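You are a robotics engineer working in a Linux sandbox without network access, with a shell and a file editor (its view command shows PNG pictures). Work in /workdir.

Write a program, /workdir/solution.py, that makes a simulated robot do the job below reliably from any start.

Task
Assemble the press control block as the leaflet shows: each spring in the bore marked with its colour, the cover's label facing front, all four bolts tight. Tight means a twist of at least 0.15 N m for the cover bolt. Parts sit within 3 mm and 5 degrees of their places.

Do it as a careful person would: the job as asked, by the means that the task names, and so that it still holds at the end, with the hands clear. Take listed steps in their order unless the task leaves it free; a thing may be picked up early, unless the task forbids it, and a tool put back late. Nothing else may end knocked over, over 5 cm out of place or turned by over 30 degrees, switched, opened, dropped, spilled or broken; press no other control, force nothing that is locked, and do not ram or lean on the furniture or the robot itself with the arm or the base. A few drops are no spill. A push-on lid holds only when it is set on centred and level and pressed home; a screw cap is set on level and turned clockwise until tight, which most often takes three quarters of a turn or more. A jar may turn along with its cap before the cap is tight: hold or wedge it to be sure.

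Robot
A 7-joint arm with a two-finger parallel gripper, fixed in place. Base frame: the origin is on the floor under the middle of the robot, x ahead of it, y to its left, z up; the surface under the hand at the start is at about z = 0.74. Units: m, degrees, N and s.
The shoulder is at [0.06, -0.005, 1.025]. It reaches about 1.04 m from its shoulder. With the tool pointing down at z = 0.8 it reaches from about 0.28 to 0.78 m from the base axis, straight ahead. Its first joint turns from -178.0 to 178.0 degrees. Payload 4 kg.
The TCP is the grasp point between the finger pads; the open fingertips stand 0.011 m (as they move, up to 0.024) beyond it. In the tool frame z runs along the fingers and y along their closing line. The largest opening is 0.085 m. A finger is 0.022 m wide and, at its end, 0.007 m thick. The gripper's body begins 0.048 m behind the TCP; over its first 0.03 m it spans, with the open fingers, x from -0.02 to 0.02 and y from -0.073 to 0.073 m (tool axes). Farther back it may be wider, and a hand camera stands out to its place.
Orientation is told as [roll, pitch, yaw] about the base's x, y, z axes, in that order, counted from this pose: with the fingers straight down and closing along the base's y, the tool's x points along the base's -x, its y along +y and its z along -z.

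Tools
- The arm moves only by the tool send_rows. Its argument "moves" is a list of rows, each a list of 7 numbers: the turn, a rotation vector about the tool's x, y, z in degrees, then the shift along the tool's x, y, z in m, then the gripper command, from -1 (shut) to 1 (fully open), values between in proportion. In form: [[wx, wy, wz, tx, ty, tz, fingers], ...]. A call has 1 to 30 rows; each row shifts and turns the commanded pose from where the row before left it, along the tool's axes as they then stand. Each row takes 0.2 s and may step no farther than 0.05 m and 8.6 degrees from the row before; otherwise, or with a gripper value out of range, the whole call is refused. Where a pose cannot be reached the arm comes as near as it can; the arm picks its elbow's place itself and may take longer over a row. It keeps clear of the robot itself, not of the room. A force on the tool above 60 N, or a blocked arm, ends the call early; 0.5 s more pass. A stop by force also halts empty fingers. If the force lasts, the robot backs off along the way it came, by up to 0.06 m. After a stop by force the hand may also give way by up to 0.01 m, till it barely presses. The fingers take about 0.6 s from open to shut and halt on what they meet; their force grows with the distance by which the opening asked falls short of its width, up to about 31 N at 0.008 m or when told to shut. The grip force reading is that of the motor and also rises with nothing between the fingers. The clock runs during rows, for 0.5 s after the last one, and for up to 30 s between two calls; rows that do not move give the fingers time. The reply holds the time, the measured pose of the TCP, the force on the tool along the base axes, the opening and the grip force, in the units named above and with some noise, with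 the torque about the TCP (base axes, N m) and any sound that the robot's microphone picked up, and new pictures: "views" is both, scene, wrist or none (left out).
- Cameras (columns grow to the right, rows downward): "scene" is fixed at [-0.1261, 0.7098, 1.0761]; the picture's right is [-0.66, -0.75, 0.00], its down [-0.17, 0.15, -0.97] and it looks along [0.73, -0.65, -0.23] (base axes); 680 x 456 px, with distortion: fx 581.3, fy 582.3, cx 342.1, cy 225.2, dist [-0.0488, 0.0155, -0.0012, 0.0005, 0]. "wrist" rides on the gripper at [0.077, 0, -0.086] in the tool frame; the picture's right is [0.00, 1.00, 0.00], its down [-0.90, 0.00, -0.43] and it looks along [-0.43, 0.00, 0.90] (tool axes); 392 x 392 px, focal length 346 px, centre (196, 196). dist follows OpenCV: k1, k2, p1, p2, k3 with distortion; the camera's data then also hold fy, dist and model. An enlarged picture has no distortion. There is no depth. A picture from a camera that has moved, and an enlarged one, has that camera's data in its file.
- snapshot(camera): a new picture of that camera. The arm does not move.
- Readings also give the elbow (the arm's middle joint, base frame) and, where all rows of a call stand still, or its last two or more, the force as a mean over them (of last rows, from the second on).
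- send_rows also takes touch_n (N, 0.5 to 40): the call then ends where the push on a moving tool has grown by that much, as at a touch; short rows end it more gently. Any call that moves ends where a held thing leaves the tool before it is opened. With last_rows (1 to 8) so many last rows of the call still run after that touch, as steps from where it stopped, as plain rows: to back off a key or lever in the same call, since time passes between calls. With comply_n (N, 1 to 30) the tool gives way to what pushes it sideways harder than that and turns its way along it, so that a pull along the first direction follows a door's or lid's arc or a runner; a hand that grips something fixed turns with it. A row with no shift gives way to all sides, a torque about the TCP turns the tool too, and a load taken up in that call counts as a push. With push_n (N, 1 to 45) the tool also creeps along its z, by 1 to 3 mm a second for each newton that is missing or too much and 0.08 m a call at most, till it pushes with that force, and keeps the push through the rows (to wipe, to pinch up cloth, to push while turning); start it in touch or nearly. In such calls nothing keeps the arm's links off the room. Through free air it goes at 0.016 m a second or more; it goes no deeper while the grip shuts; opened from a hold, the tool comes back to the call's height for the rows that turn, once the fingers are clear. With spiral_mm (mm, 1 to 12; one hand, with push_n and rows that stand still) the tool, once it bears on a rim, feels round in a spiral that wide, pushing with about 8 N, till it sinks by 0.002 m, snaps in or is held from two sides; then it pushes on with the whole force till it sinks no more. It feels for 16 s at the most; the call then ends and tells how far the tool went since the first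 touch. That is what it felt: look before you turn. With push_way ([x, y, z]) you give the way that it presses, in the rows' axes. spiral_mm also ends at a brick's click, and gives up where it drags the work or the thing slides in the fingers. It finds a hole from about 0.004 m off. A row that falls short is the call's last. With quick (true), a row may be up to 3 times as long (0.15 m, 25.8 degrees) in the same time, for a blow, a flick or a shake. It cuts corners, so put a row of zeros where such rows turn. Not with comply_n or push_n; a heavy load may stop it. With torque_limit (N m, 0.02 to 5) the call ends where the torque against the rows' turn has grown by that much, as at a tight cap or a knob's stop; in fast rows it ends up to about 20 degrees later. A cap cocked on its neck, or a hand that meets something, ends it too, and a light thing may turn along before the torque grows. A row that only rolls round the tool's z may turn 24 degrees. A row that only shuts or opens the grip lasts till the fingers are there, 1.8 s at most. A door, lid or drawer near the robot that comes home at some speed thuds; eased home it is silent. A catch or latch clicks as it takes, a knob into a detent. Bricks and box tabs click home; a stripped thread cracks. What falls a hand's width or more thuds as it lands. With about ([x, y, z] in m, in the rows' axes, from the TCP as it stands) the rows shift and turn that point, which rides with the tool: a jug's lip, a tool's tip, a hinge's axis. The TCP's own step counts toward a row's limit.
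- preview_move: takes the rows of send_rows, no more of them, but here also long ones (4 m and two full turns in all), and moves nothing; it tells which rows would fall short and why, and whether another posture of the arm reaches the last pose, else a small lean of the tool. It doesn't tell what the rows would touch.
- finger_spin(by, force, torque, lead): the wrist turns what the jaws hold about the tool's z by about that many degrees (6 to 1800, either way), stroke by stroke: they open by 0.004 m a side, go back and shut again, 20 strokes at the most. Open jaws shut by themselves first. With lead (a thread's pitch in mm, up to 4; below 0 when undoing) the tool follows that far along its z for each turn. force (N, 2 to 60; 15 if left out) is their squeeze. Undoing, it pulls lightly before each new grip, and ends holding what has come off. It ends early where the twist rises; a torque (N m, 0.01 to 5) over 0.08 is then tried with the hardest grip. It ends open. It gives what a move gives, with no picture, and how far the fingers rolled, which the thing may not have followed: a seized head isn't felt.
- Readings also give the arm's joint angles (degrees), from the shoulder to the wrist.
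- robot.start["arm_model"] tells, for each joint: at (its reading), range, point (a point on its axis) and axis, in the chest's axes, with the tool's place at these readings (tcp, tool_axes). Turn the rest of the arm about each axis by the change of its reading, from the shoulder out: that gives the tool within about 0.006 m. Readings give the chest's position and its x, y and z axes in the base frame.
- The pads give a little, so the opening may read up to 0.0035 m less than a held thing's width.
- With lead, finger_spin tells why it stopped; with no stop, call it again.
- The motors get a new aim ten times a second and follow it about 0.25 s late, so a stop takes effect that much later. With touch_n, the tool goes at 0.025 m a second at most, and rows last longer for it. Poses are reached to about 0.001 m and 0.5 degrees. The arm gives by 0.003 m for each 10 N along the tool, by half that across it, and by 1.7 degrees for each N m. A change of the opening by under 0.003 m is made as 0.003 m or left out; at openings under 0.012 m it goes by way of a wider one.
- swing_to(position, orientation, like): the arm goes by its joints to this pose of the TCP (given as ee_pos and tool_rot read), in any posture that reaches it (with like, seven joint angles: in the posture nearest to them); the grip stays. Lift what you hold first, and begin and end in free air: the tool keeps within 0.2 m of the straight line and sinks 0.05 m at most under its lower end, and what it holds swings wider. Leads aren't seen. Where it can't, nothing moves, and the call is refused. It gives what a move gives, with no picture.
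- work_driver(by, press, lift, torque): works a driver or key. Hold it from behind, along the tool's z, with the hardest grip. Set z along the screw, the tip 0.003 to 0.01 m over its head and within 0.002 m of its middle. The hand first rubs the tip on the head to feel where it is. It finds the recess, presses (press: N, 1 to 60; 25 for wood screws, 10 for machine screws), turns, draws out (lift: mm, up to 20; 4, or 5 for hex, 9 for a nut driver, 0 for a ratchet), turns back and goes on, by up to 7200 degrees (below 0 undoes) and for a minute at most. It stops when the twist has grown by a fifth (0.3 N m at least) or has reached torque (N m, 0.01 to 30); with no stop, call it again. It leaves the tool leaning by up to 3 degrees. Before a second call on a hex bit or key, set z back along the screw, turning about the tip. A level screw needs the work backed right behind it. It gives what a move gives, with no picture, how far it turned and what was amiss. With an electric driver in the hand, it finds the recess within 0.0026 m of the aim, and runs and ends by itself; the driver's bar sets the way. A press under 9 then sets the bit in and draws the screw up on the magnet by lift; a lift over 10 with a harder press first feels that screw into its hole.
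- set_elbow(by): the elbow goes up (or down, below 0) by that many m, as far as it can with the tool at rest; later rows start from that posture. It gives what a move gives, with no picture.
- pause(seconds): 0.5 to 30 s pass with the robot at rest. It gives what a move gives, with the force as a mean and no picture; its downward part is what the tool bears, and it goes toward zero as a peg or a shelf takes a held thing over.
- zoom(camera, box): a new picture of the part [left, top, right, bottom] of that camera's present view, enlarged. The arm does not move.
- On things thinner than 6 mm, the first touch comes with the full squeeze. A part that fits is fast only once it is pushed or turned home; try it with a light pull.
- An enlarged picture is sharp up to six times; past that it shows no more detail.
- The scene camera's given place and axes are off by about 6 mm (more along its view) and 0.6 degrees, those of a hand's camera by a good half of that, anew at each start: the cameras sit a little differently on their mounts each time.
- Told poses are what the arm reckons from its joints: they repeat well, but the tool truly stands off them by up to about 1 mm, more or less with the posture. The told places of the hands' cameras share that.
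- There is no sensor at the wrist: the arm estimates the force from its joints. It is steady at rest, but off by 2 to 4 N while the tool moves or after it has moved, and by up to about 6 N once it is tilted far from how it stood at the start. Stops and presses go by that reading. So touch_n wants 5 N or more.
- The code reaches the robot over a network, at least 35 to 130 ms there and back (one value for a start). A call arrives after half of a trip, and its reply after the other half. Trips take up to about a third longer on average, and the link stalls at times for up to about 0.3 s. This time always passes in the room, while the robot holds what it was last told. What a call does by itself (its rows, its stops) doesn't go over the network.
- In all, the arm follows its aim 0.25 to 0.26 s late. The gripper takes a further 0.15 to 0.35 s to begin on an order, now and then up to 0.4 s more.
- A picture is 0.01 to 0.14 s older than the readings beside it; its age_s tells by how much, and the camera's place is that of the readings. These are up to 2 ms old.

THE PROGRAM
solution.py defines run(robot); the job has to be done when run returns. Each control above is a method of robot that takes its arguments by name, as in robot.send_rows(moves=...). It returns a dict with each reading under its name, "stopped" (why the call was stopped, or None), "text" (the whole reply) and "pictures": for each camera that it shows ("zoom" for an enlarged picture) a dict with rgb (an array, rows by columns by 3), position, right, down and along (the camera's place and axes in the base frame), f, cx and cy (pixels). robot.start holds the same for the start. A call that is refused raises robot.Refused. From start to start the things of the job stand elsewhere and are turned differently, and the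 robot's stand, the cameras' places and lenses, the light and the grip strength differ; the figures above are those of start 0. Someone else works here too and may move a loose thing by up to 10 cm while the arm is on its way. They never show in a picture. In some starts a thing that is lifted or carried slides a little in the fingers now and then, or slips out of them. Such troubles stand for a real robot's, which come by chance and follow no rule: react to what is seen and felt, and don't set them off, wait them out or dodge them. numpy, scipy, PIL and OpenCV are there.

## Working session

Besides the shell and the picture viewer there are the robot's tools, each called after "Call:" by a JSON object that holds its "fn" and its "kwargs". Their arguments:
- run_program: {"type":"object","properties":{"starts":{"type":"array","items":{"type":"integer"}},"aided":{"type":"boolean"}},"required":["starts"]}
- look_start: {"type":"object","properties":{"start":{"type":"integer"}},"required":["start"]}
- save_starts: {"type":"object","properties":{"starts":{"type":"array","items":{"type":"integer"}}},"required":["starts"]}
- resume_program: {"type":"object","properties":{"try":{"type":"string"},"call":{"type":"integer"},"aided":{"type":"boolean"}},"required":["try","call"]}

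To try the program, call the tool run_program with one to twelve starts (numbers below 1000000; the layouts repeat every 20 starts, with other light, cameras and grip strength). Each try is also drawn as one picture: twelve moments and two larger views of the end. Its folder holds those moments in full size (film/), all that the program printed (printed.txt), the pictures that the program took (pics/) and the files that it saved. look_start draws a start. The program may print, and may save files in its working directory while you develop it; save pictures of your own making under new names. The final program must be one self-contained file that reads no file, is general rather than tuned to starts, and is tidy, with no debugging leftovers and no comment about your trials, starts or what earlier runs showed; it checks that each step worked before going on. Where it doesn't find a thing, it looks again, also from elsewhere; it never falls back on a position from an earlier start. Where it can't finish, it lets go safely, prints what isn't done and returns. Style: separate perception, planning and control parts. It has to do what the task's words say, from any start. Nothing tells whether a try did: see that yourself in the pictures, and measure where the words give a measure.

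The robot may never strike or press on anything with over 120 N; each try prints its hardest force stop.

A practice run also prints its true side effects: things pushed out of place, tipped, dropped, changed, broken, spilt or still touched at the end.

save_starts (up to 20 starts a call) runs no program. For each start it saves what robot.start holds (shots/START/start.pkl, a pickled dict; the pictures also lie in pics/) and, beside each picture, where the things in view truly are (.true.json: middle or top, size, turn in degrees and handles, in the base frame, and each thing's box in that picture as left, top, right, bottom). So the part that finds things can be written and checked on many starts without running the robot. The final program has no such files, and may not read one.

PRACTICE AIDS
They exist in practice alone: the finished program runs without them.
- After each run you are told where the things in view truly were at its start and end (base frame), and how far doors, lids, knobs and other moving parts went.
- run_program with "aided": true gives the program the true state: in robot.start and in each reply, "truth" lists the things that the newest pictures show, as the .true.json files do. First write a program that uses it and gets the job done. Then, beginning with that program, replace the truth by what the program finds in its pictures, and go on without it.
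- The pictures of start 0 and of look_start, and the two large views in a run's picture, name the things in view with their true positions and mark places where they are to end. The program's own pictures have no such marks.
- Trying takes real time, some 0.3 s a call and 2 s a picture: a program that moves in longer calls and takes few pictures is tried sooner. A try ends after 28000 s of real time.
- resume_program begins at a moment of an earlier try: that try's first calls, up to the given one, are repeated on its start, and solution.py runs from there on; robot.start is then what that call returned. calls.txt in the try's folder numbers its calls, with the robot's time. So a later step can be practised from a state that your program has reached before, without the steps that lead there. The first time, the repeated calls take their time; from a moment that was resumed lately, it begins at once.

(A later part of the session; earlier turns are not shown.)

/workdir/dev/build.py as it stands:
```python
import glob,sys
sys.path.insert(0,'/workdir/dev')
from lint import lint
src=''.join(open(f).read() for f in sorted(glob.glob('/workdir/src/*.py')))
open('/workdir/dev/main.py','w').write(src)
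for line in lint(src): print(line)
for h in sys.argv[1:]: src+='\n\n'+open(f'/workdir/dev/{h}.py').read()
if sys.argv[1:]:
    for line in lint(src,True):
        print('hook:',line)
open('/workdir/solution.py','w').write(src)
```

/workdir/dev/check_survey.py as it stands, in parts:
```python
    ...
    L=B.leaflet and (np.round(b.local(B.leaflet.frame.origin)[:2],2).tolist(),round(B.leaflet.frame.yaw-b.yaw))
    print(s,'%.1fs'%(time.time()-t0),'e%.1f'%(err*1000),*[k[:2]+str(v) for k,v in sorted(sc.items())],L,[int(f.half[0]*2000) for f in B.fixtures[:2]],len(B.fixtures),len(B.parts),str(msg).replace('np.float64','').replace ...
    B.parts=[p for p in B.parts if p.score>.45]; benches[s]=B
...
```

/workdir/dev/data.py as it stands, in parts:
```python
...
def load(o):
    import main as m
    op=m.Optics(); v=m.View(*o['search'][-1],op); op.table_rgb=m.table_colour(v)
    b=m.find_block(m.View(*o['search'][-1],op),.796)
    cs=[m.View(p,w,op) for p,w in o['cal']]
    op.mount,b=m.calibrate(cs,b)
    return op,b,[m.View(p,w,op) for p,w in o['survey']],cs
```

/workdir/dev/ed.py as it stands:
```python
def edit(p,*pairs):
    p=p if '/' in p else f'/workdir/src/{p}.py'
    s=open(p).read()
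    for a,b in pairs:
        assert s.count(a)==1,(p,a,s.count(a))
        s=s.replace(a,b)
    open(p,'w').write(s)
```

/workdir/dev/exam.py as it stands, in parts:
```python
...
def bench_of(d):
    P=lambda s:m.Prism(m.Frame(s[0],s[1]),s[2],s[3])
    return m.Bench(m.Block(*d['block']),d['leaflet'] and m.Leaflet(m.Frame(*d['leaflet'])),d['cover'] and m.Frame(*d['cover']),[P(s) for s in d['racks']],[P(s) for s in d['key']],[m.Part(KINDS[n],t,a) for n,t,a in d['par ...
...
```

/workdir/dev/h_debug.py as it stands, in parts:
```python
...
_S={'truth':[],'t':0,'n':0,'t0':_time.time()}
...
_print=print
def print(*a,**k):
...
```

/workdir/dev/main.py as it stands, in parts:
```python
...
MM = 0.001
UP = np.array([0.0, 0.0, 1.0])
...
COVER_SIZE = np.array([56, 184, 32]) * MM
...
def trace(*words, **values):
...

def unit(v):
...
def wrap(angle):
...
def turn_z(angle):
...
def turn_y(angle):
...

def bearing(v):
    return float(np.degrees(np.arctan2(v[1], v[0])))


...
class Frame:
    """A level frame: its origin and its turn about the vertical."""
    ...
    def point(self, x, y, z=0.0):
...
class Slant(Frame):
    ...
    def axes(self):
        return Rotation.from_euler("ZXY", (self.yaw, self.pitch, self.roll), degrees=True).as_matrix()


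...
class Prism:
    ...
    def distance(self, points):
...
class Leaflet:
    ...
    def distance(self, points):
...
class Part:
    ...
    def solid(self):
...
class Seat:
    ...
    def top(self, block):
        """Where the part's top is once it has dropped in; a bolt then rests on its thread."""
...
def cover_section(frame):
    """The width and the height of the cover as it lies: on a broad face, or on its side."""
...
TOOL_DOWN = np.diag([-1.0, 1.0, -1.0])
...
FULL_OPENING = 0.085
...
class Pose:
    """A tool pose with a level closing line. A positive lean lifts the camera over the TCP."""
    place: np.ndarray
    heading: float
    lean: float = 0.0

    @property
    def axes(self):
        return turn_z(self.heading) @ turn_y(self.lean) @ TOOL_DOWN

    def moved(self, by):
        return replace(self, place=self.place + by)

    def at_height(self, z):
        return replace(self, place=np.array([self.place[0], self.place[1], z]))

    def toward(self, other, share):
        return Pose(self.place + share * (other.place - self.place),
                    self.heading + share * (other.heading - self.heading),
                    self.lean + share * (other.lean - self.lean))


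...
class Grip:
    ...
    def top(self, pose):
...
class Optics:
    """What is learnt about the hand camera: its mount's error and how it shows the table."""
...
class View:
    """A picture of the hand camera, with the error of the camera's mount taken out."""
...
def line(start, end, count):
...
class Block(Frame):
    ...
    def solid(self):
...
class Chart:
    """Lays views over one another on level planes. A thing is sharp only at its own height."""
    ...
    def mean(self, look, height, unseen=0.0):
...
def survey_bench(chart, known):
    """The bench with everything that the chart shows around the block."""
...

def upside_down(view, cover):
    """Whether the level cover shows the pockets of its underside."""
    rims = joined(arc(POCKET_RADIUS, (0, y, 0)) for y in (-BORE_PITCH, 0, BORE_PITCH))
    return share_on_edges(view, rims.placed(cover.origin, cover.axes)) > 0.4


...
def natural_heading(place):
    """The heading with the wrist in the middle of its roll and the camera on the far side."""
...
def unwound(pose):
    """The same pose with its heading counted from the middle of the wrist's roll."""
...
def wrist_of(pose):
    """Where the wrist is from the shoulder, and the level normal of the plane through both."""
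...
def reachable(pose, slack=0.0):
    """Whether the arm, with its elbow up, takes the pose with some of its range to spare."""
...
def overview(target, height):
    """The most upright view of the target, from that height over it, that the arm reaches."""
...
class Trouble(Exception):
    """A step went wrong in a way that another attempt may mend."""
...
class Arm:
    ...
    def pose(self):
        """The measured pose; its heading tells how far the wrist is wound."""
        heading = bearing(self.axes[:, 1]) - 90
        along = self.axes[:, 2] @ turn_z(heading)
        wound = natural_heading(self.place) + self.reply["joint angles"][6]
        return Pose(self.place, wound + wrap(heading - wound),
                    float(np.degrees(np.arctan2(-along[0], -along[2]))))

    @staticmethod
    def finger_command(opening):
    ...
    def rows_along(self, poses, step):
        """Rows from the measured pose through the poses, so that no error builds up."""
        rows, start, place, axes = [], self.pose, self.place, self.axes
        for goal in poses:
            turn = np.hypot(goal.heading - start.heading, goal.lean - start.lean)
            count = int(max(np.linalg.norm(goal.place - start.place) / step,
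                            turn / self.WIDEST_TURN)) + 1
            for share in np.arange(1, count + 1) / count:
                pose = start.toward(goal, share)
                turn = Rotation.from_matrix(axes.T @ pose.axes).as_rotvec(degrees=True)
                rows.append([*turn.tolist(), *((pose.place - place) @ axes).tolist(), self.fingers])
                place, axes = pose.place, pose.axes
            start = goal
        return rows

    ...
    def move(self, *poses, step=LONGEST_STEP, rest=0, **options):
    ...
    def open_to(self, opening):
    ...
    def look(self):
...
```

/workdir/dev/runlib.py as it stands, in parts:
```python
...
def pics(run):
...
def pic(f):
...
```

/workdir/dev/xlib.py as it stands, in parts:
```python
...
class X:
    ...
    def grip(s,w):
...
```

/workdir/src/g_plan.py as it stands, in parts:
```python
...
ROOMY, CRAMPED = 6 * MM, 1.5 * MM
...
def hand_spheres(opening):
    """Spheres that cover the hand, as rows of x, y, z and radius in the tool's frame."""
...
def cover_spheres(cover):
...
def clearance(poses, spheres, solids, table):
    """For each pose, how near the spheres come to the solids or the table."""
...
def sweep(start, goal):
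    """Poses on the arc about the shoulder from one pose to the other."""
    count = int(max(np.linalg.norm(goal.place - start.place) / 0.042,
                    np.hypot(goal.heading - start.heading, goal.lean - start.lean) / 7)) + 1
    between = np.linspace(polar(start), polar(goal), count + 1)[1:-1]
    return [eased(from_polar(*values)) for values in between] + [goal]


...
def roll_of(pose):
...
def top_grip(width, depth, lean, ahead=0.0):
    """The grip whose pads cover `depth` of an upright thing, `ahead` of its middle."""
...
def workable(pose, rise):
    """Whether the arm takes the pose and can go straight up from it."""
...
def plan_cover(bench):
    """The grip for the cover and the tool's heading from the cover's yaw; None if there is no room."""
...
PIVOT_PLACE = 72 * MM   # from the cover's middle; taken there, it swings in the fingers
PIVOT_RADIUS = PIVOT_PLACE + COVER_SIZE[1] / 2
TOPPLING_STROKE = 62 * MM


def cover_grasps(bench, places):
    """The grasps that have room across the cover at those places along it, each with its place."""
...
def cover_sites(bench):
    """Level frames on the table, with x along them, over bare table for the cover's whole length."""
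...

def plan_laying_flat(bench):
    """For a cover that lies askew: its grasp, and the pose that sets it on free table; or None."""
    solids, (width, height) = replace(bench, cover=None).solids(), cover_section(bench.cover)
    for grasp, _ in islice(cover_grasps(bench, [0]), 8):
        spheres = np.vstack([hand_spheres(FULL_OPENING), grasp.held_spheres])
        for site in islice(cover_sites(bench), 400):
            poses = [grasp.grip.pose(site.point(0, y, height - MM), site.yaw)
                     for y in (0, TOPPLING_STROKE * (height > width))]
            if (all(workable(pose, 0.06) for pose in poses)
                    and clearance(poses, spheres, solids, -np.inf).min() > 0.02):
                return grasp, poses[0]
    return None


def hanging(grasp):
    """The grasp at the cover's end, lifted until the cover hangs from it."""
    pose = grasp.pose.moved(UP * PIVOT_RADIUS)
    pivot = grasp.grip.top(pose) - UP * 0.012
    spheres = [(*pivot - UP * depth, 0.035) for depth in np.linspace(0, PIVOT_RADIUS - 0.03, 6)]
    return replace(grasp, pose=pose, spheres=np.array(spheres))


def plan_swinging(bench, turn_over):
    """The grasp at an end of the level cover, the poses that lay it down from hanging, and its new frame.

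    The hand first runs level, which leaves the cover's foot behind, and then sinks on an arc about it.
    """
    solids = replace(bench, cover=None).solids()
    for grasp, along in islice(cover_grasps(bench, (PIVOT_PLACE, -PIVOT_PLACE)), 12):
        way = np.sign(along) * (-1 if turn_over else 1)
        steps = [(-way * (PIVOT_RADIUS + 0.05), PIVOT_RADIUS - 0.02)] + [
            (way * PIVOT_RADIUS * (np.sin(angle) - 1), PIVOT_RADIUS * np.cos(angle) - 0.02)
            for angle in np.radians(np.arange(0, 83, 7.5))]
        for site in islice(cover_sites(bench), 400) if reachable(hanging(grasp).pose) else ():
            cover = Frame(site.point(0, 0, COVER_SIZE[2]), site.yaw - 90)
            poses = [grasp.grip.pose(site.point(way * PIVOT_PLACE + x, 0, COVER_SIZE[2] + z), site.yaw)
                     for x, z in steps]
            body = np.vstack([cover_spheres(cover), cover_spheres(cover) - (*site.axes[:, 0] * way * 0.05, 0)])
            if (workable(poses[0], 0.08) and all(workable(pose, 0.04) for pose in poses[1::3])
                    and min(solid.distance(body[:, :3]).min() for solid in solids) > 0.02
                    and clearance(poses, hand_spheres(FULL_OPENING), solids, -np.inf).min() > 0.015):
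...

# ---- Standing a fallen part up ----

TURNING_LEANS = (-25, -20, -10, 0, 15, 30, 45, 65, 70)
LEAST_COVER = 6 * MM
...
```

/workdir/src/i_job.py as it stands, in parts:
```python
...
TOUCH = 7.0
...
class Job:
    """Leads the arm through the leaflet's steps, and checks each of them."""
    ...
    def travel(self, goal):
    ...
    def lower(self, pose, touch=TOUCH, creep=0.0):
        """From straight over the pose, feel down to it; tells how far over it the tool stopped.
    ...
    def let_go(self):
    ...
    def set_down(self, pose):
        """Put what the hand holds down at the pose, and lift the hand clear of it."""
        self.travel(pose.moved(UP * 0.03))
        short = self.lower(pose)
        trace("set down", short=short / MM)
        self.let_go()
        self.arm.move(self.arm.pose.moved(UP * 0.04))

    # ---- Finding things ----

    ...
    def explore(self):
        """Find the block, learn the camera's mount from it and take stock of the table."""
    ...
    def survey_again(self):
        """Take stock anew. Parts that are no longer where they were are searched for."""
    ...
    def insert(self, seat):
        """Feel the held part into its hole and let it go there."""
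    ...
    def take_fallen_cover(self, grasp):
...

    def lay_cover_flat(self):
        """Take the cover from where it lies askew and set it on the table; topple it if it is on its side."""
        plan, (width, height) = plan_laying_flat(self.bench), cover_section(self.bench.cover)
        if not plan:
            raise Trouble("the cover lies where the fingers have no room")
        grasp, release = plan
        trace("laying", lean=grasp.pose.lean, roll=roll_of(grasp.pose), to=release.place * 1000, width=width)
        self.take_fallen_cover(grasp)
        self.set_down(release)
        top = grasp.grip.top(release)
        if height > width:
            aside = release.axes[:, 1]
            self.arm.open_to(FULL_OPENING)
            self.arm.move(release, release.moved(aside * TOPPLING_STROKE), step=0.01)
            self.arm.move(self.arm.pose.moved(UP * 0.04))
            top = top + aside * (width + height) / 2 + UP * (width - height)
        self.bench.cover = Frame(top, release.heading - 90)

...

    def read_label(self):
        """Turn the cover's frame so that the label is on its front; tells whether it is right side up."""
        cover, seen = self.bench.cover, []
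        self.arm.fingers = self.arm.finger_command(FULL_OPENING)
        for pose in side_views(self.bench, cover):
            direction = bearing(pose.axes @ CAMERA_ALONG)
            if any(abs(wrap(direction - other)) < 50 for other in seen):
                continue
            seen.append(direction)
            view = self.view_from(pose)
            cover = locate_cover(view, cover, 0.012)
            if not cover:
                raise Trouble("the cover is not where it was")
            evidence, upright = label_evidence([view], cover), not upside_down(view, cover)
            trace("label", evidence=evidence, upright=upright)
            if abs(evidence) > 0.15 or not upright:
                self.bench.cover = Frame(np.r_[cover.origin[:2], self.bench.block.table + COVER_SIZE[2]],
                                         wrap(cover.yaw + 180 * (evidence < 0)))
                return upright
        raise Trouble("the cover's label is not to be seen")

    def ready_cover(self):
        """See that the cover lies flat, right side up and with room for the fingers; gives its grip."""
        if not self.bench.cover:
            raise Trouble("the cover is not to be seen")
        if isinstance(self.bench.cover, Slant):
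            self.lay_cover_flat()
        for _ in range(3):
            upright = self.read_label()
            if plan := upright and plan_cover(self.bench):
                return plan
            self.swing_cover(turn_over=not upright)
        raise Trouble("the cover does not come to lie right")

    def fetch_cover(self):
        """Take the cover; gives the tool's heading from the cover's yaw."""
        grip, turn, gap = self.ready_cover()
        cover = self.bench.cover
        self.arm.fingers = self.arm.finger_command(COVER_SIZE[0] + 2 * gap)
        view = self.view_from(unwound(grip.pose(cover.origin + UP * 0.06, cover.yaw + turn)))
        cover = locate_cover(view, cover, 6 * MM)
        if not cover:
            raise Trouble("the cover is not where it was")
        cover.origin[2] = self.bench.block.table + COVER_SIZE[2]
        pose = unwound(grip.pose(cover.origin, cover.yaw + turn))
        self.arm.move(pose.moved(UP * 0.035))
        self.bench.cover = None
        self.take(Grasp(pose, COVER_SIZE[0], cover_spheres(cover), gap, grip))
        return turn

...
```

```bash
cd /workdir/dev; cat > /tmp/e4.py <<'E'
import sys; sys.path.insert(0,'/workdir/dev')
from ed import edit
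edit('a_model',
('''def bearing(v):''','''def turn_x(angle):
    c, s = np.cos(np.radians(angle)), np.sin(np.radians(angle))
    return np.array([[1.0, 0.0, 0.0], [0.0, c, -s], [0.0, s, c]])


def bearing(v):'''),
('''        return Rotation.from_euler("ZXY", (self.yaw, self.pitch, self.roll), degrees=True).as_matrix()
''','''        return turn_z(self.yaw) @ turn_x(self.pitch) @ turn_y(self.roll)
'''),
('''    """A tool pose with a level closing line. A positive lean lifts the camera over the TCP."""
    place: np.ndarray
    heading: float
    lean: float = 0.0

    @property
    def axes(self):
        return turn_z(self.heading) @ turn_y(self.lean) @ TOOL_DOWN
''','''    """A tool pose. A positive lean lifts the camera over the TCP; a cant tilts the closing line."""
    place: np.ndarray
    heading: float
    lean: float = 0.0
    cant: float = 0.0

    @property
    def angles(self):
        return np.array([self.heading, self.lean, self.cant])

    @property
    def axes(self):
        return turn_z(self.heading) @ turn_x(self.cant) @ turn_y(self.lean) @ TOOL_DOWN
'''),
('''                    self.heading + share * (other.heading - self.heading),
                    self.lean + share * (other.lean - self.lean))
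''','''                    *self.angles + share * (other.angles - self.angles))

    def turned_about(self, point, **angles):
        """The pose with other angles that has the same point of the hand at that point."""
        pose = replace(self, **angles)
        return replace(pose, place=point + pose.axes @ ((self.place - point) @ self.axes))
'''))
edit('h_arm',
('''        heading = bearing(self.axes[:, 1]) - 90
        along = self.axes[:, 2] @ turn_z(heading)
        wound = natural_heading(self.place) + self.reply["joint angles"][6]
        return Pose(self.place, wound + wrap(heading - wound),
                    float(np.degrees(np.arctan2(-along[0], -along[2]))))
''','''        heading, cant, lean = Rotation.from_matrix(self.axes @ TOOL_DOWN).as_euler("ZXY", degrees=True)
        wound = natural_heading(self.place) + self.reply["joint angles"][6]
        return Pose(self.place, wound + wrap(heading - wound), lean, cant)
'''),
("            turn = np.hypot(goal.heading - start.heading, goal.lean - start.lean)\n","            turn = np.linalg.norm(goal.angles - start.angles)\n"))
edit('g_plan',
("                    np.hypot(goal.heading - start.heading, goal.lean - start.lean) / 7)) + 1","                    np.linalg.norm(goal.angles - start.angles) / 7)) + 1"),
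("TOPPLING_STROKE = 62 * MM\n","TOPPLING_CANT = 48.0\n"))
s=open('/workdir/src/g_plan.py').read()
a=s.index('def plan_laying_flat'); c=s.index('\n\n# ---- Standing a fallen part up')
s=s[:a]+'''def plan_laying_flat(bench):
    """The cover's grasp, the pose that lays it flat on free table, and its frame there; or None.

    A cover on its side is set down tipped past its balance.
    """
    solids, (width, height) = replace(bench, cover=None).solids(), cover_section(bench.cover)
    for grasp, _ in islice(cover_grasps(bench, [0]), 8):
        spheres = np.vstack([hand_spheres(grasp.width + 0.02), grasp.held_spheres])
        for site, side in product(islice(cover_sites(bench), 300), (1, -1) if height > width else (0,)):
            pose = grasp.grip.pose(site.point(0, side * (width + height) / 2, height - MM), site.yaw)
            pose = pose.turned_about(site.point(0, side * height / 2), cant=side * TOPPLING_CANT)
            if workable(pose, 0.08) and clearance([pose], spheres, solids, -np.inf) > 0.025:
                return grasp, pose, Frame(site.point(0, 0, COVER_SIZE[2]), site.yaw - 90)
    return None


def hanging(grasp):
    """The grasp at the cover's end, lifted until the cover hangs from it."""
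    pose = grasp.pose.moved(UP * PIVOT_RADIUS)
    pivot = grasp.grip.top(pose) - UP * PIVOT_DEPTH
    spheres = [(*pivot - UP * depth, 0.035) for depth in np.linspace(0, PIVOT_RADIUS - 0.03, 6)]
    return replace(grasp, pose=pose, spheres=np.array(spheres))


def plan_turning_over(bench):
    """The grasp at an end of the cover, the poses that lay it over from hanging, and its frame then.

    The hand leans and runs level, which leaves the cover's foot behind, and sinks on an arc about it.
    """
    solids, angles = replace(bench, cover=None).solids(), np.radians(np.arange(0, 83, 7.5))
    path = [(-0.04, PIVOT_RADIUS), *PIVOT_RADIUS * np.c_[np.sin(angles), np.cos(angles)]]
    for grasp, along in islice(cover_grasps(bench, (PIVOT_PLACE, -PIVOT_PLACE)), 12):
        way = -np.sign(along)
        for site in islice(cover_sites(bench), 300) if reachable(hanging(grasp).pose) else ():
            pivots = [site.point(way * (x - COVER_SIZE[1] / 2), 0, z) for x, z in path]
            poses = [grasp.grip.pose(pivot + UP * PIVOT_DEPTH, site.yaw).turned_about(
                pivot, lean=grasp.pose.lean + way * 25 * (pivot - site.origin)[2] / PIVOT_RADIUS)
                for pivot in pivots]
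            strip = np.array([site.point(way * x, 0) for x in np.arange(-0.13, 0.08, 0.02)])
            if (workable(poses[0], 0.07) and all(workable(pose, 0.04) for pose in poses[1::3])
                    and min(solid.distance(strip).min() for solid in solids) > 0.05
                    and clearance(poses, hand_spheres(FULL_OPENING), solids, -np.inf).min() > 0.015):
                return grasp, poses, Frame(site.point(0, 0, COVER_SIZE[2]), site.yaw - 90)
    return None


def plan_pushing(bench):
    """The two ends of a stroke with which the fingertips push the cover lengthwise; or None."""
    cover, solids, table = bench.cover, replace(bench, cover=None).solids(), bench.block.table
    tip, body = top_grip(PUSHING_WIDTH, 0, 0), cover_spheres(cover)[:, :3]

    def room(shift):
        return min(solid.distance(body + shift).min() for solid in solids)

    ways = sorted((turn_z(cover.yaw + turn)[:, 0] for turn in (90, -90)), key=lambda way: -room(0.1 * way))
    for length, way, turn, lean in product((0.1, 0.06), ways, (90, -90), (0, 15, -15)):
        behind = np.r_[(cover.origin - way * (COVER_SIZE[1] / 2 + 0.025))[:2], table + 0.02]
        start = unwound(tip.pose(behind, cover.yaw + turn).turned_about(behind, lean=lean))
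        stroke = [start.moved(way * length * share) for share in np.linspace(0, 1, 5)]
        if (workable(stroke[0], 0.05) and workable(stroke[-1], 0.05)
                and room(way * length) > min(room(0), 0) - 4 * MM
                and clearance(stroke, hand_spheres(PUSHING_WIDTH), solids, table).min() > CRAMPED):
            return stroke[0], stroke[-1]
    return None
'''+s[c:]
s=s.replace("TOPPLING_CANT = 48.0\n","PIVOT_DEPTH = 12 * MM\nTOPPLING_CANT = 48.0\nPUSHING_WIDTH = 18 * MM\n")
open('/workdir/src/g_plan.py','w').write(s)
s=open('/workdir/src/i_job.py').read()
a=s.index('    def lay_cover_flat'); b=s.index('    def read_label')
s=s[:a]+'''    def lay_cover_flat(self, grasp, release, cover):
        """Take the cover from where it lies askew or awkwardly, and lay it on free table."""
        trace("laying", lean=grasp.pose.lean, roll=roll_of(grasp.pose), to=cover.origin * 1000, cant=release.cant)
        self.take_fallen_cover(grasp)
        self.set_down(release)
        self.bench.cover = cover

    def turn_cover_over(self, grasp, poses, cover):
        """Lift the cover by one end until it hangs, and lay it on free table the other way up."""
        trace("swinging", lean=grasp.pose.lean, roll=roll_of(grasp.pose), to=cover.origin * 1000, yaw=cover.yaw)
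        self.take_fallen_cover(grasp)
        self.held = hanging(grasp)
        self.arm.move(self.held.pose, step=0.012, rest=2)
        self.travel(poses[0].moved(UP * 0.03))
        short = self.lower(poses[0].moved(-UP * 0.01)) - 0.01
        trace("foot", short=short / MM, grip=self.arm.reply["gripper_force"])
        lifts = np.linspace(short, 0, len(poses))
        self.arm.move(*(pose.moved(UP * lift) for pose, lift in zip(poses, lifts)), step=0.012)
        trace("laid", force=self.arm.reply["ft_force"])
        self.let_go()
        self.arm.move(self.arm.pose.moved(UP * 0.04))
        self.bench.cover = cover

    def push_cover(self, start, end):
        trace("pushing", start=start.place * 1000, end=end.place * 1000, lean=start.lean)
        self.arm.fingers = self.arm.finger_command(PUSHING_WIDTH)
        self.travel(start.moved(UP * 0.04))
        if self.lower(start) < 2.5 * MM:
            self.arm.move(end, touch_n=3 * TOUCH)
        self.arm.move(self.arm.pose.toward(start, 0.1).moved(UP * 0.04))

'''+s[b:]
a=s.index('    def ready_cover'); b=s.index('    def fetch_cover')
s=s[:a]+'''    def ready_cover(self):
        """See that the cover lies flat, right side up and with room for the fingers; gives its grip."""
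        bench = self.bench
        if not bench.cover:
            raise Trouble("the cover is not to be seen")
        for _ in range(3):
            level = not isinstance(bench.cover, Slant)
            upside_down = level and not self.read_label()
            if plan := level and not upside_down and plan_cover(bench):
                return plan
            if plan := upside_down and plan_turning_over(bench):
                self.turn_cover_over(*plan)
            elif plan := plan_laying_flat(bench):
                self.lay_cover_flat(*plan)
            elif plan := plan_pushing(bench):
                self.push_cover(*plan)
                raise Trouble("the cover had to be pushed into the open")
        raise Trouble("the cover lies where the fingers have no room")

'''+s[b:]
open('/workdir/src/i_job.py','w').write(s)
edit('i_job',
('''        self.let_go()
        self.arm.move(self.arm.pose.moved(UP * 0.04))

    # ---- Finding''','''        self.let_go()
        self.arm.move(self.arm.pose.moved(turn_z(pose.heading) @ turn_x(pose.cant) @ UP * 0.04))

    # ---- Finding'''),
("upside_down(view, cover)\n            trace","shows_pockets(view, cover)\n            trace"))
edit('e_close',("def upside_down(view, cover):","def shows_pockets(view, cover):"))
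E
python3 /tmp/e4.py; python3 build.py; cat > t_cov.py <<'E'
from resurvey import *; import time
for run,n in [('039_start80',72),('039_start81',109),('043_start83',72),('043_start83',87),('043_start86',72),('043_start86',87),('039_start88',109),('039_start93',87),('043_start99',90),('039_start99',95)]:
    P=pics(run); st=pickle.load(open(f'/workdir/runs/{run}/states.pkl','rb'))[-1]
    o=M.Optics(*st['optics']); B=bench_of(st['bench']); 
    V=[M.View(pic(f),.085,o) for f in P[n-11:n+1]]
    ch=M.Chart(V,B.block); B=M.survey_bench(ch,B); c=B.cover
    print(run,type(c).__name__,np.round(c.origin,3),np.round([v for k,v in vars(c).items() if k!='origin']),end=' ')
    t=time.time()
    p=M.plan_laying_flat(B); print('| lay',p and (round(p[0].pose.lean),p[1].cant,np.round(p[2].origin[:2],2)),end=' ')
    p=M.plan_turning_over(B); print('| over',p and (round(p[0].pose.lean),round(p[1][0].lean),np.round(p[2].origin[:2],2)),end=' ')
    p=M.plan_pushing(B); print('| push',p and (p[0].lean,np.round(p[1].place-p[0].place,2)[:2]),end=' ')
    print('%.1fs'%(time.time()-t))
E
python3 t_cov.py | sed 's/np.float64//g; s/array//g'
cat > h_swing.py <<'E'
def _run(robot):
    j=Job(robot); j.explore(); b=j.bench; a=j.arm
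    def st(tag):
        a.look(); _print(tag,[(x['centre'],x['tilt']) for x in _S['truth'] if 'control cover' in x['name']])
    def mend():
        for _ in range(3):
            try:
                if j.stale: j.survey_again()
                j.ready_cover(); return st('ready')
            except Trouble as t: _print(t); j.stale=True
    j.read_label(); j.turn_cover_over(*plan_turning_over(b)); j.travel(overview(b.cover.origin,.3)); st('turned'); mend(); b=j.bench
    # put it on its side: the grip across its width, canted far
    g,_=next(cover_grasps(b,[0])); site=Frame(b.cover.origin-UP*.032,g.pose.heading)
    for side in (1,-1):
        p=g.pose.turned_about(site.point(0,-side*.028),cant=side*70)
        if reachable(p) and reachable(p.moved(UP*.05)): break
    else: return _print('no side')
    j.take_fallen_cover(g); a.move(g.pose.moved(UP*.06)); a.move(p.moved(UP*.06),p.moved(UP*.028)); j.let_go(); a.open_to(.085)
    a.move(a.pose.moved(-p.axes[:,2]*.05)); a.move(a.pose.moved(UP*.08)); j.travel(overview(site.origin,.3)); st('side'); j.stale=True; mend()
    p=plan_pushing(j.bench); j.push_cover(*p); j.travel(overview(j.bench.cover.origin,.3)); st('pushed')
E
python3 build.py h_debug h_swing
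```

```text
039_start80 Slant [0.566 0.026 0.772] [96.  1. 91.] | lay (-1, 48.0, ([0.42, 0.4 ])) | over (-1, -26, ([0.42, 0.4 ])) | push (0, ([0.1 , 0.01])) 0.2s
039_start81 Frame [0.726 0.096 0.772] [173.] | lay None | over None | push None 0.5s
043_start83 Frame [ 0.506 -0.038  0.772] [5.] | lay None | over (0, 25, ([0.42, 0.27])) | push (0, ([-0.01,  0.1 ])) 0.2s
043_start83 Slant [0.497 0.04  0.773] [ 5. -2. 18.] | lay None | over (2, -23, ([0.42, 0.37])) | push (0, ([-0.01,  0.1 ])) 0.4s
043_start86 Slant [ 0.564 -0.1    0.781] [113.  -0.  36.] | lay (0, 0.0, ([0.42, 0.27])) | over (0, -25, ([0.42, 0.27])) | push (0, ([0.09, 0.04])) 0.1s
043_start86 Frame [0.443 0.416 0.771] [172.] | lay (0, 0.0, ([ 0.42, -0.18])) | over (0, -25, ([ 0.42, -0.18])) | push (0, ([-0.01, -0.1 ])) 0.1s
039_start88 Frame [0.691 0.037 0.772] [172.] | lay (24, 0.0, ([0.42, 0.37])) | over (0, 25, ([0.42, 0.37])) | push (0, ([0.01, 0.1 ])) 0.1s
039_start93 Frame [ 0.677 -0.078  0.771] [-172.] | lay (0, 0.0, ([ 0.42, -0.28])) | over (0, -25, ([ 0.42, -0.28])) | push (0, ([-0.01,  0.1 ])) 0.4s
043_start99 Slant [0.44  0.349 0.771] [48.  1. 89.] | lay (-1, 48.0, ([0.17, 0.49])) | over (-1, -26, ([0.17, 0.49])) | push (0, ([-0.07,  0.07])) 0.1s
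039_start99 Frame [0.405 0.303 0.772] [-123.] | lay (0, 0.0, ([0.17, 0.49])) | over (0, -25, ([0.17, 0.49])) | push (0, ([-0.08,  0.05])) 0.1s
```

```bash
cd /workdir/dev; cat > /tmp/e5.py <<'E'
import sys; sys.path.insert(0,'/workdir/dev')
from ed import edit
edit('g_plan',
("        return min(solid.distance(body + shift).min() for solid in solids)\n","        return np.min([solid.distance(body + shift) for solid in solids], axis=0).clip(max=0.04)\n"),
("    ways = sorted((turn_z(cover.yaw + turn)[:, 0] for turn in (90, -90)), key=lambda way: -room(0.1 * way))\n",
 "    ways = sorted(np.outer((1, -1), turn_z(cover.yaw)[:, 1]), key=lambda way: -room(0.1 * way).mean())\n"),
("room(way * length) > min(room(0), 0) - 4 * MM","room(way * length).min() > min(room(0).min(), 0) - 4 * MM"))
E
python3 /tmp/e5.py; python3 build.py h_debug h_swing
```

```text
(no output)
```

Call:
{"fn": "run_program", "kwargs": {"starts": [86,80,99,83], "aided": true}}

```text
start 86: the program ran to its end; ended at 141 s after 96 calls; force stops 0; side effects: none; picture: runs/044_start86/film.png
truly, at the start (base frame, m): valve cage middle [0.407, 0.229, 0.767], turned 117.0 degrees; hollow poppet middle [0.499, 0.453, 0.767], turned 177.0 degrees; green poppet spring middle [0.67, 0.181, 0.759], turned -107.0 degrees; valve cage middle [0.38, 0.425, 0.767], turned -97.0 degrees; hollow poppet middle [0.558, 0.258, 0.767], turned 51.0 degrees; red poppet spring middle [0.605, 0.327, 0.766], turned -90.0 degrees; valve cage middle [0.683, 0.286, 0.767], turned -138.0 degrees; hollow poppet middle [0.654, 0.517, 0.767], turned 85.0 degrees; blue poppet spring middle [0.605, 0.281, 0.766], turned -90.0 degrees; dowel pin middle [0.721, -0.32, 0.755], turned -54.0 degrees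; dowel pin middle [0.67, 0.149, 0.755], turned 125.0 degrees; brass orifice middle [0.682, -0.037, 0.752], turned 113.0 degrees; blue control cover middle [0.516, -0.163, 0.756], turned 95.0 degrees; cover bolt middle [0.625, -0.26, 0.771], turned -90.0 degrees; cover bolt middle [0.625, -0.302, 0.771], turned -90.0 degrees; cover bolt middle [0.625, -0.344, 0.771], turned -90.0 degrees
truly, at the end (base frame, m): valve cage middle [0.407, 0.229, 0.767], turned 117.0 degrees; hollow poppet middle [0.499, 0.453, 0.767], turned 177.0 degrees; green poppet spring middle [0.67, 0.181, 0.759], turned -107.0 degrees; valve cage middle [0.38, 0.425, 0.767], turned -97.0 degrees; hollow poppet middle [0.558, 0.258, 0.767], turned 51.0 degrees; red poppet spring middle [0.605, 0.327, 0.766], turned -90.0 degrees; valve cage middle [0.683, 0.286, 0.767], turned -138.0 degrees; hollow poppet middle [0.654, 0.517, 0.767], turned 85.0 degrees; blue poppet spring middle [0.605, 0.281, 0.766], turned -90.0 degrees; dowel pin middle [0.721, -0.32, 0.755], turned -54.0 degrees; dowel pin middle [0.67, 0.149, 0.755], turned 125.0 degrees; blue control cover middle [0.42, -0.474, 0.756], turned -97.0 degrees; cover bolt middle [0.625, -0.26, 0.771], turned -90.0 degrees; cover bolt middle [0.625, -0.302, 0.771], turned -90.0 degrees; cover bolt middle [0.625, -0.344, 0.771], turned -90.0 degrees; cover bolt middle [0.625, -0.386, 0.771], turned -90.0 degrees
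turned [([0.42, -0.467, 0.756], 180)]
ready [([0.42, -0.474, 0.756], 0)]
no side
sim 140 real 150 pics 26

start 80: the program ran to its end; ended at 131 s after 87 calls; force stops 0; side effects: none; picture: runs/044_start80/film.png
truly, at the start (base frame, m): valve cage middle [0.666, 0.271, 0.767], turned -66.0 degrees; hollow poppet middle [0.434, 0.325, 0.767], turned -10.0 degrees; green poppet spring middle [0.605, 0.335, 0.766], turned -90.0 degrees; valve cage middle [0.682, 0.334, 0.767], turned 115.0 degrees; hollow poppet middle [0.68, 0.412, 0.767], turned -100.0 degrees; red poppet spring middle [0.605, 0.427, 0.766], turned -90.0 degrees; valve cage middle [0.359, 0.377, 0.767], turned 57.0 degrees; hollow poppet middle [0.453, 0.199, 0.767], turned -92.0 degrees; blue poppet spring middle [0.605, 0.381, 0.766], turned -90.0 degrees; dowel pin middle [0.717, 0.024, 0.755], turned -172.0 degrees; dowel pin middle [0.711, -0.098, 0.755], turned -154.0 degrees; brass orifice middle [0.513, 0.109, 0.752], turned 154.0 degrees; blue control cover middle [0.492, -0.079, 0.756], turned 47.0 degrees; cover bolt middle [0.625, -0.16, 0.771], turned -90.0 degrees; cover bolt middle [0.625, -0.202, 0.771], turned -90.0 degrees; cover bolt middle [0.625, -0.244, 0.771], turned -90.0 degrees
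truly, at the end (base frame, m): valve cage middle [0.666, 0.271, 0.767], turned -66.0 degrees; hollow poppet middle [0.434, 0.325, 0.767], turned -10.0 degrees; green poppet spring middle [0.605, 0.335, 0.766], turned -90.0 degrees; valve cage middle [0.682, 0.334, 0.767], turned 115.0 degrees; hollow poppet middle [0.68, 0.412, 0.767], turned -100.0 degrees; red poppet spring middle [0.605, 0.427, 0.766], turned -90.0 degrees; valve cage middle [0.359, 0.377, 0.767], turned 57.0 degrees; hollow poppet middle [0.453, 0.199, 0.767], turned -92.0 degrees; blue poppet spring middle [0.605, 0.381, 0.766], turned -90.0 degrees; dowel pin middle [0.717, 0.024, 0.755], turned -172.0 degrees; dowel pin middle [0.711, -0.098, 0.755], turned -154.0 degrees; brass orifice middle [0.513, 0.109, 0.752], turned 154.0 degrees; blue control cover middle [0.466, -0.442, 0.756], turned -3.0 degrees; cover bolt middle [0.625, -0.16, 0.771], turned -90.0 degrees; cover bolt middle [0.625, -0.202, 0.771], turned -90.0 degrees; cover bolt middle [0.625, -0.244, 0.771], turned -90.0 degrees
turned [([0.458, -0.441, 0.756], 180)]
ready [([0.466, -0.442, 0.756], 0)]
no side
sim 130 real 140 pics 26

start 99: the program ran to its end; ended at 502 s after 359 calls; force stops 0; side effects: none; picture: runs/044_start99/film.png
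truly, at the start (base frame, m): valve cage middle [0.271, 0.507, 0.767], turned -36.0 degrees; hollow poppet middle [0.159, 0.54, 0.767], turned 130.0 degrees; green poppet spring middle [0.398, 0.579, 0.759], turned 37.0 degrees; valve cage middle [0.181, 0.651, 0.767], turned 171.0 degrees; hollow poppet middle [0.253, 0.387, 0.767], turned -72.0 degrees; red poppet spring middle [0.267, 0.659, 0.766], turned -45.0 degrees; valve cage middle [0.155, 0.447, 0.767], turned -126.0 degrees; hollow poppet middle [0.315, 0.757, 0.767], turned 134.0 degrees; blue poppet spring middle [0.3, 0.626, 0.766], turned -45.0 degrees; dowel pin middle [0.728, 0.139, 0.755], turned -133.0 degrees; dowel pin middle [0.744, 0.311, 0.755], turned -14.0 degrees; brass orifice middle [0.566, 0.181, 0.752], turned 168.0 degrees; blue control cover middle [0.42, 0.259, 0.756], turned -16.0 degrees; cover bolt middle [0.697, 0.258, 0.771], turned -45.0 degrees; cover bolt middle [0.726, 0.228, 0.771], turned -45.0 degrees; cover bolt middle [0.756, 0.199, 0.771], turned -45.0 degrees
truly, at the end (base frame, m): valve cage middle [0.271, 0.507, 0.767], turned -36.0 degrees; hollow poppet middle [0.159, 0.54, 0.767], turned 130.0 degrees; green poppet spring middle [0.398, 0.579, 0.759], turned 37.0 degrees; valve cage middle [0.181, 0.651, 0.767], turned 171.0 degrees; hollow poppet middle [0.248, 0.356, 0.749], turned -89.0 degrees; red poppet spring middle [0.267, 0.659, 0.766], turned -45.0 degrees; valve cage middle [0.155, 0.447, 0.767], turned -126.0 degrees; hollow poppet middle [0.315, 0.757, 0.767], turned 134.0 degrees; blue poppet spring middle [0.3, 0.626, 0.766], turned -45.0 degrees; dowel pin middle [0.728, 0.139, 0.755], turned -133.0 degrees; dowel pin middle [0.744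, 0.311, 0.755], turned -14.0 degrees; brass orifice middle [0.566, 0.181, 0.752], turned 168.0 degrees; blue control cover middle [0.321, 0.232, 0.756], turned -10.0 degrees; cover bolt middle [0.697, 0.258, 0.771], turned -45.0 degrees; cover bolt middle [0.726, 0.228, 0.771], turned -45.0 degrees; cover bolt middle [0.756, 0.199, 0.771], turned -45.0 degrees
turned [([0.055, 0.526, 0.756], 180)]
the cover is not where it was
the fingers did not close on it
ready [([0.406, 0.221, 0.756], 0)]
side [([0.406, 0.217, 0.756], 0)]
the arm falls short of its pose
the arm falls short of its pose
the arm falls short of its pose
pushed [([0.321, 0.232, 0.756], 0)]
sim 502 real 497 pics 105

start 83: the program ran to its end; ended at 211 s after 144 calls; force stops 0; side effects: none; picture: runs/044_start83/film.png
truly, at the start (base frame, m): valve cage middle [0.402, 0.187, 0.767], turned -72.0 degrees; hollow poppet middle [0.733, 0.233, 0.767], turned -101.0 degrees; green poppet spring middle [0.605, 0.235, 0.766], turned -90.0 degrees; valve cage middle [0.769, 0.317, 0.767], turned 27.0 degrees; hollow poppet middle [0.786, 0.233, 0.767], turned -49.0 degrees; red poppet spring middle [0.605, 0.327, 0.766], turned -90.0 degrees; valve cage middle [0.686, 0.146, 0.767], turned 9.0 degrees; hollow poppet middle [0.494, 0.233, 0.767], turned 70.0 degrees; blue poppet spring middle [0.605, 0.281, 0.766], turned -90.0 degrees; dowel pin middle [0.504, 0.041, 0.755], turned 61.0 degrees; dowel pin middle [0.653, -0.074, 0.755], turned -93.0 degrees; brass orifice middle [0.679, -0.065, 0.752], turned 62.0 degrees; blue control cover middle [0.438, -0.072, 0.756], turned -81.0 degrees; cover bolt middle [0.625, -0.26, 0.771], turned -90.0 degrees; cover bolt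 middle [0.625, -0.302, 0.771], turned -90.0 degrees; cover bolt middle [0.625, -0.344, 0.771], turned -90.0 degrees
truly, at the end (base frame, m): valve cage middle [0.402, 0.188, 0.767], turned -72.0 degrees; hollow poppet middle [0.733, 0.233, 0.767], turned -101.0 degrees; green poppet spring middle [0.605, 0.235, 0.766], turned -90.0 degrees; valve cage middle [0.769, 0.317, 0.767], turned 27.0 degrees; hollow poppet middle [0.786, 0.233, 0.767], turned -49.0 degrees; red poppet spring middle [0.605, 0.327, 0.766], turned -90.0 degrees; valve cage middle [0.686, 0.146, 0.767], turned 9.0 degrees; hollow poppet middle [0.494, 0.233, 0.767], turned 70.0 degrees; blue poppet spring middle [0.605, 0.281, 0.766], turned -90.0 degrees; dowel pin middle [0.504, 0.041, 0.755], turned 61.0 degrees; dowel pin middle [0.653, -0.074, 0.755], turned -93.0 degrees; brass orifice middle [0.679, -0.065, 0.752], turned 62.0 degrees; blue control cover middle [0.356, 0.355, 0.756], turned 49.0 degrees; cover bolt middle [0.625, -0.26, 0.771], turned -90.0 degrees; cover bolt middle [0.625, -0.302, 0.771], turned -90.0 degrees; cover bolt middle [0.625, -0.344, 0.771], turned -90.0 degrees
turned [([0.419, 0.416, 0.756], 180)]
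ready [([0.418, 0.415, 0.756], 0)]
side [([0.412, 0.421, 0.756], 0)]
ready [([0.412, 0.421, 0.756], 0)]
pushed [([0.356, 0.355, 0.756], 0)]
sim 211 real 223 pics 43
```

```bash
cd /workdir; cat runs/044_start99/trace.txt | grep -v "marks\|locate\|block moved" | cut -c1-210 | head -50
```

```text
55 p22 body cost=51.03 at=[418.95, 258.29, 758.81] angles=[74.06, -0.14, 3.6] 
55 p22 stock [('orifice', [0.564, 0.182]), ('cage', [0.181, 0.651]), ('bolt', [0.784, 0.17]), ('blue spring', [0.3, 0.625]), ('green spring', [0.397, 0.579]), ('poppet', [0.253, 0.386]), ('poppet', [0.315, 0.75
62 p23 cover share=0.99 moved=[-0.26, -0.59, -0.21] yaw=0.0 
62 p23 label evidence=0.32 upright=1.0 
62 p23 swinging lean=0.0 roll=59.81 to=[54.61, 541.93, 771.28] yaw=180.57 
67 p23 elbow q=[73.9, 36.8, 44.0, 114.5, -37.1, 43.6, -23.3] to=[52.1, 31.3, 11.9, 113.5, -10.5, 36.2, -49.0] 
75 p23 took width=56.1 short=0.0 
89 p23 foot short=18.44 grip=28.8 
95 p23 laid force=[-0.2, -2.7, 7.1] 
103 p25 cover share=0.38 moved=[-0.27, -1.9, 0.09] yaw=0.19 
135 p38 body cost=75.78 at=[53.84, 525.08, 758.03] angles=[180.7, -0.01, -5.91] 
135 p38 stock 16 [] 
142 p39 cover share=0.95 moved=[-0.95, 0.38, -0.28] yaw=0.01 
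142 p39 label evidence=0.23 upright=0.0 
142 p39 swinging lean=0.0 roll=0.13 to=[410.65, 219.27, 771.28] yaw=77.02 
190 p52 body cost=128.03 at=[109.26, 573.19, 758.8] angles=[181.86, -0.06, -1.44] 
190 p52 stock 16 [] 
196 p53 cover share=0.98 moved=[-0.22, 0.24, -0.34] yaw=-0.19 
196 p53 label evidence=0.2 upright=0.0 
196 p53 swinging lean=0.0 roll=7.55 to=[410.54, 218.95, 771.28] yaw=76.99 
207 p53 took width=56.1 short=0.0 
220 p53 foot short=13.0 grip=28.6 
226 p53 laid force=[-3.8, -1.3, 12.6] 
231 p54 cover share=0.98 moved=[-5.44, 2.28, -0.14] yaw=0.15 
231 p54 label evidence=0.23 upright=1.0 
243 p55 took width=56.1 short=0.0 
288 p69 body cost=29.27 at=[405.28, 216.82, 759.19] angles=[79.56, -1.82, 2.14] 
288 p69 stock 15 [('poppet', [0.286, 0.357])] 
288 p69 lead poppet best=0.59 at=[260.12, 372.31, 748.28] 
288 p69 lead poppet best=0.54 at=[280.17, 341.48, 748.28] 
302 p72 standing poppet level=739.28 share=-0.02 foot=0.0 look=1.0 
302 p72 standing poppet level=739.28 share=-0.24 foot=1.0 look=1.0 
302 p72 free poppet score=0.5 tilt=89.92 mid=[269.31, 357.29, 747.33] 
302 p72 flat poppet score=0.5 level=739.28 
302 p72 fallen best=0.56 in_view=1.0 
302 p72 ribs a=[0.01, 0.01, 0.01] b=[0.13, 0.14, 0.11] 
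302 p72 EXAM poppet views=3.0 near=[285.53, 357.37, 793.28] mid=[269.02, 357.1, 748.28] tilt=90.0 az=-56.05 TRUE [0.271, 0.359, 0.749] tilt=90 yaw=-147.0
302 p72 righting lean=-20.0 roll=114.82 width=18.0 down=70.0 to=[342.11, 339.11, 773.34] 
315 p72 took width=17.6 short=0.0 
323 p72 short goal=[0.34, 0.34, 0.8] h=176.44 l=70.0 at=[0.34, 0.34, 0.83] q=[109.0, 60.0, 24.5, 122.4, 77.4, 49.4, -175.0] 
328 p72 SOUND heard thud
359 p85 body cost=29.56 at=[405.49, 216.72, 759.04] angles=[79.62, -1.84, 1.76] 
359 p85 stock 15 [] 
359 p85 lead poppet best=0.59 at=[419.15, 352.55, 748.28] 
359 p85 lead poppet best=0.53 at=[393.67, 327.13, 748.28] 
378 p87 elbow q=[113.3, 44.7, 42.9, 129.7, 82.8, 20.3, -159.0] to=[85.4, 37.9, 3.4, 128.7, 89.4, 46.6, -162.3] 
378 p88 standing poppet level=739.28 share=-0.08 foot=0.0 look=1.0 
378 p88 standing poppet level=739.28 share=-0.0 foot=1.0 look=1.0 
378 p88 free poppet score=0.5 tilt=97.84 mid=[405.74, 341.65, 751.01] 
378 p88 flat poppet score=0.48 level=739.28 
```

```bash
cd /workdir/dev; python3 build.py; sed -n '51,200p' ../runs/044_start99/trace.txt | grep "short\|righting\|took\|SOUND\|STOP" | cut -c1-170; cat > t_q7.py <<'E'
import glob,re,numpy as np, main as M
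def q7(p):
    wrist,normal=M.wrist_of(p); st,ra=np.linalg.norm(wrist),np.hypot(*wrist[:2])
    rise=np.arcsin(wrist[2]/st)+np.arccos((M.UPPER_ARM**2+st**2-M.FOREARM**2)/(2*M.UPPER_ARM*st))
    fore=M.unit(wrist-M.UPPER_ARM*np.r_[np.cos(rise)*wrist[:2]/ra,np.sin(rise)])
    x,y,_=fore@p.axes
    return np.degrees(np.arctan2(y,x))
if __name__=='__main__':
  print([round(q7(M.Pose(np.array([.55,0,.8]),180+r,0))) for r in (0,30,-30,130)])
  for lean in (25,45,65,70):
    for r in (.4,.48,.56):
        print(lean,r,[(ro,round(q7(p))) for ro in (0,26,52,78,104,130) if M.reachable(p:=M.Pose(np.array([.06+r,0,.775]),180+ro,lean))])
  out=[]
  for f in sorted(glob.glob('/workdir/runs/0[34]*/trace.txt')):
    try: J=[l for l in open(f.replace('trace','joints'))]
    except Exception: continue
    tr=open(f).read()
    for m in re.finditer(r'righting lean=(\S+) roll=(\S+) width=\S+ down=(\S+) .*\n(?:.*\n){0,3}?(\d+) p\d+ (set down|short)',tr):
        if float(m[3])<40: continue
        t=float(m[4]); l=min(J,key=lambda l:abs(float(l.split()[0])-t+.5)); q=eval(l[l.rindex('['):])
        out.append((round(float(m[3])),round(q[2]),round(q[4]),round(q[6]),m[5][:2]))
  print(out)
E
python3 t_q7.py
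```

```text
378 p88 righting lean=-20.0 roll=1.34 width=18.0 down=70.0 to=[291.24, 353.89, 773.34] 
396 p88 took width=17.6 short=0.0 
408 p88 short goal=[0.29, 0.35, 0.8] h=182.96 l=70.0 at=[0.3, 0.36, 0.84] q=[58.3, 73.1, -56.4, 125.8, 99.6, 117.6, -175.3] 
412 p88 SOUND heard thud
460 p104 righting lean=-20.0 roll=56.85 width=18.0 down=70.0 to=[291.27, 353.83, 773.34] 
472 p104 took width=17.2 short=0.0 
480 p104 short goal=[0.29, 0.35, 0.8] h=182.95 l=70.0 at=[0.28, 0.36, 0.84] q=[110.8, 52.2, 16.4, 126.7, 80.4, 51.5, -175.2] 
[0, 30, -30, 130]
25 0.4 [(52, 144), (78, 138), (104, 144), (130, 154)]
25 0.48 [(52, 120), (78, 126), (104, 136), (130, 149)]
25 0.56 [(26, 89), (52, 102), (78, 115), (104, 129), (130, 144)]
45 0.4 [(78, 160), (104, 155), (130, 159)]
45 0.48 [(52, 162), (78, 148), (104, 146), (130, 153)]
45 0.56 [(52, 146), (78, 136), (104, 137)]
65 0.4 [(52, -168), (78, 169), (104, 160), (130, 160)]
65 0.48 [(52, 179), (78, 158), (104, 150)]
65 0.56 [(78, 147), (104, 136)]
70 0.4 [(52, -166), (78, 171), (104, 160), (130, 159)]
70 0.48 [(52, -179), (78, 160), (104, 150)]
70 0.56 [(78, 148), (104, 134)]
[(70, 11, 54, -149, 'se'), (70, 9, 55, -153, 'se'), (67, 49, 5, -121, 'se'), (70, -39, -69, 176, 'se'), (70, -35, -72, 174, 'se'), (70, 8, 58, -146, 'se'), (70, -13, -49, 160, 'se'), (70, 15, 51, -143, 'se'), (70, 33, 73, -175, 'se'), (65, 18, 46, -154, 'se'), (70, 39, 66, -176, 'se'), (70, 8, 57, -148, 'se'), (70, -12, -52, 146, 'se'), (67, -9, -53, 156, 'se'), (70, 9, 55, -152, 'se'), (70, -34, -74, 175, 'se'), (70, 8, 54, -165, 'se'), (70, 17, 48, -153, 'se'), (70, 17, 50, -141, 'se'), (70, 11, 53, -156, 'se'), (70, 11, 54, -149, 'se'), (70, -8, -55, 158, 'se'), (70, -11, -52, 161, 'se'), (70, 8, 55, -156, 'se'), (70, 12, 52, -154, 'se'), (65, 18, 45, -156,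 'se'), (70, -36, -70, 175, 'se'), (70, 4, 54, -168, 'se'), (67, -11, -52, 155, 'se'), (70, 24, 77, -175, 'sh'), (70, -56, 100, -175, 'sh'), (70, 16, 80, -175, 'sh')]
```

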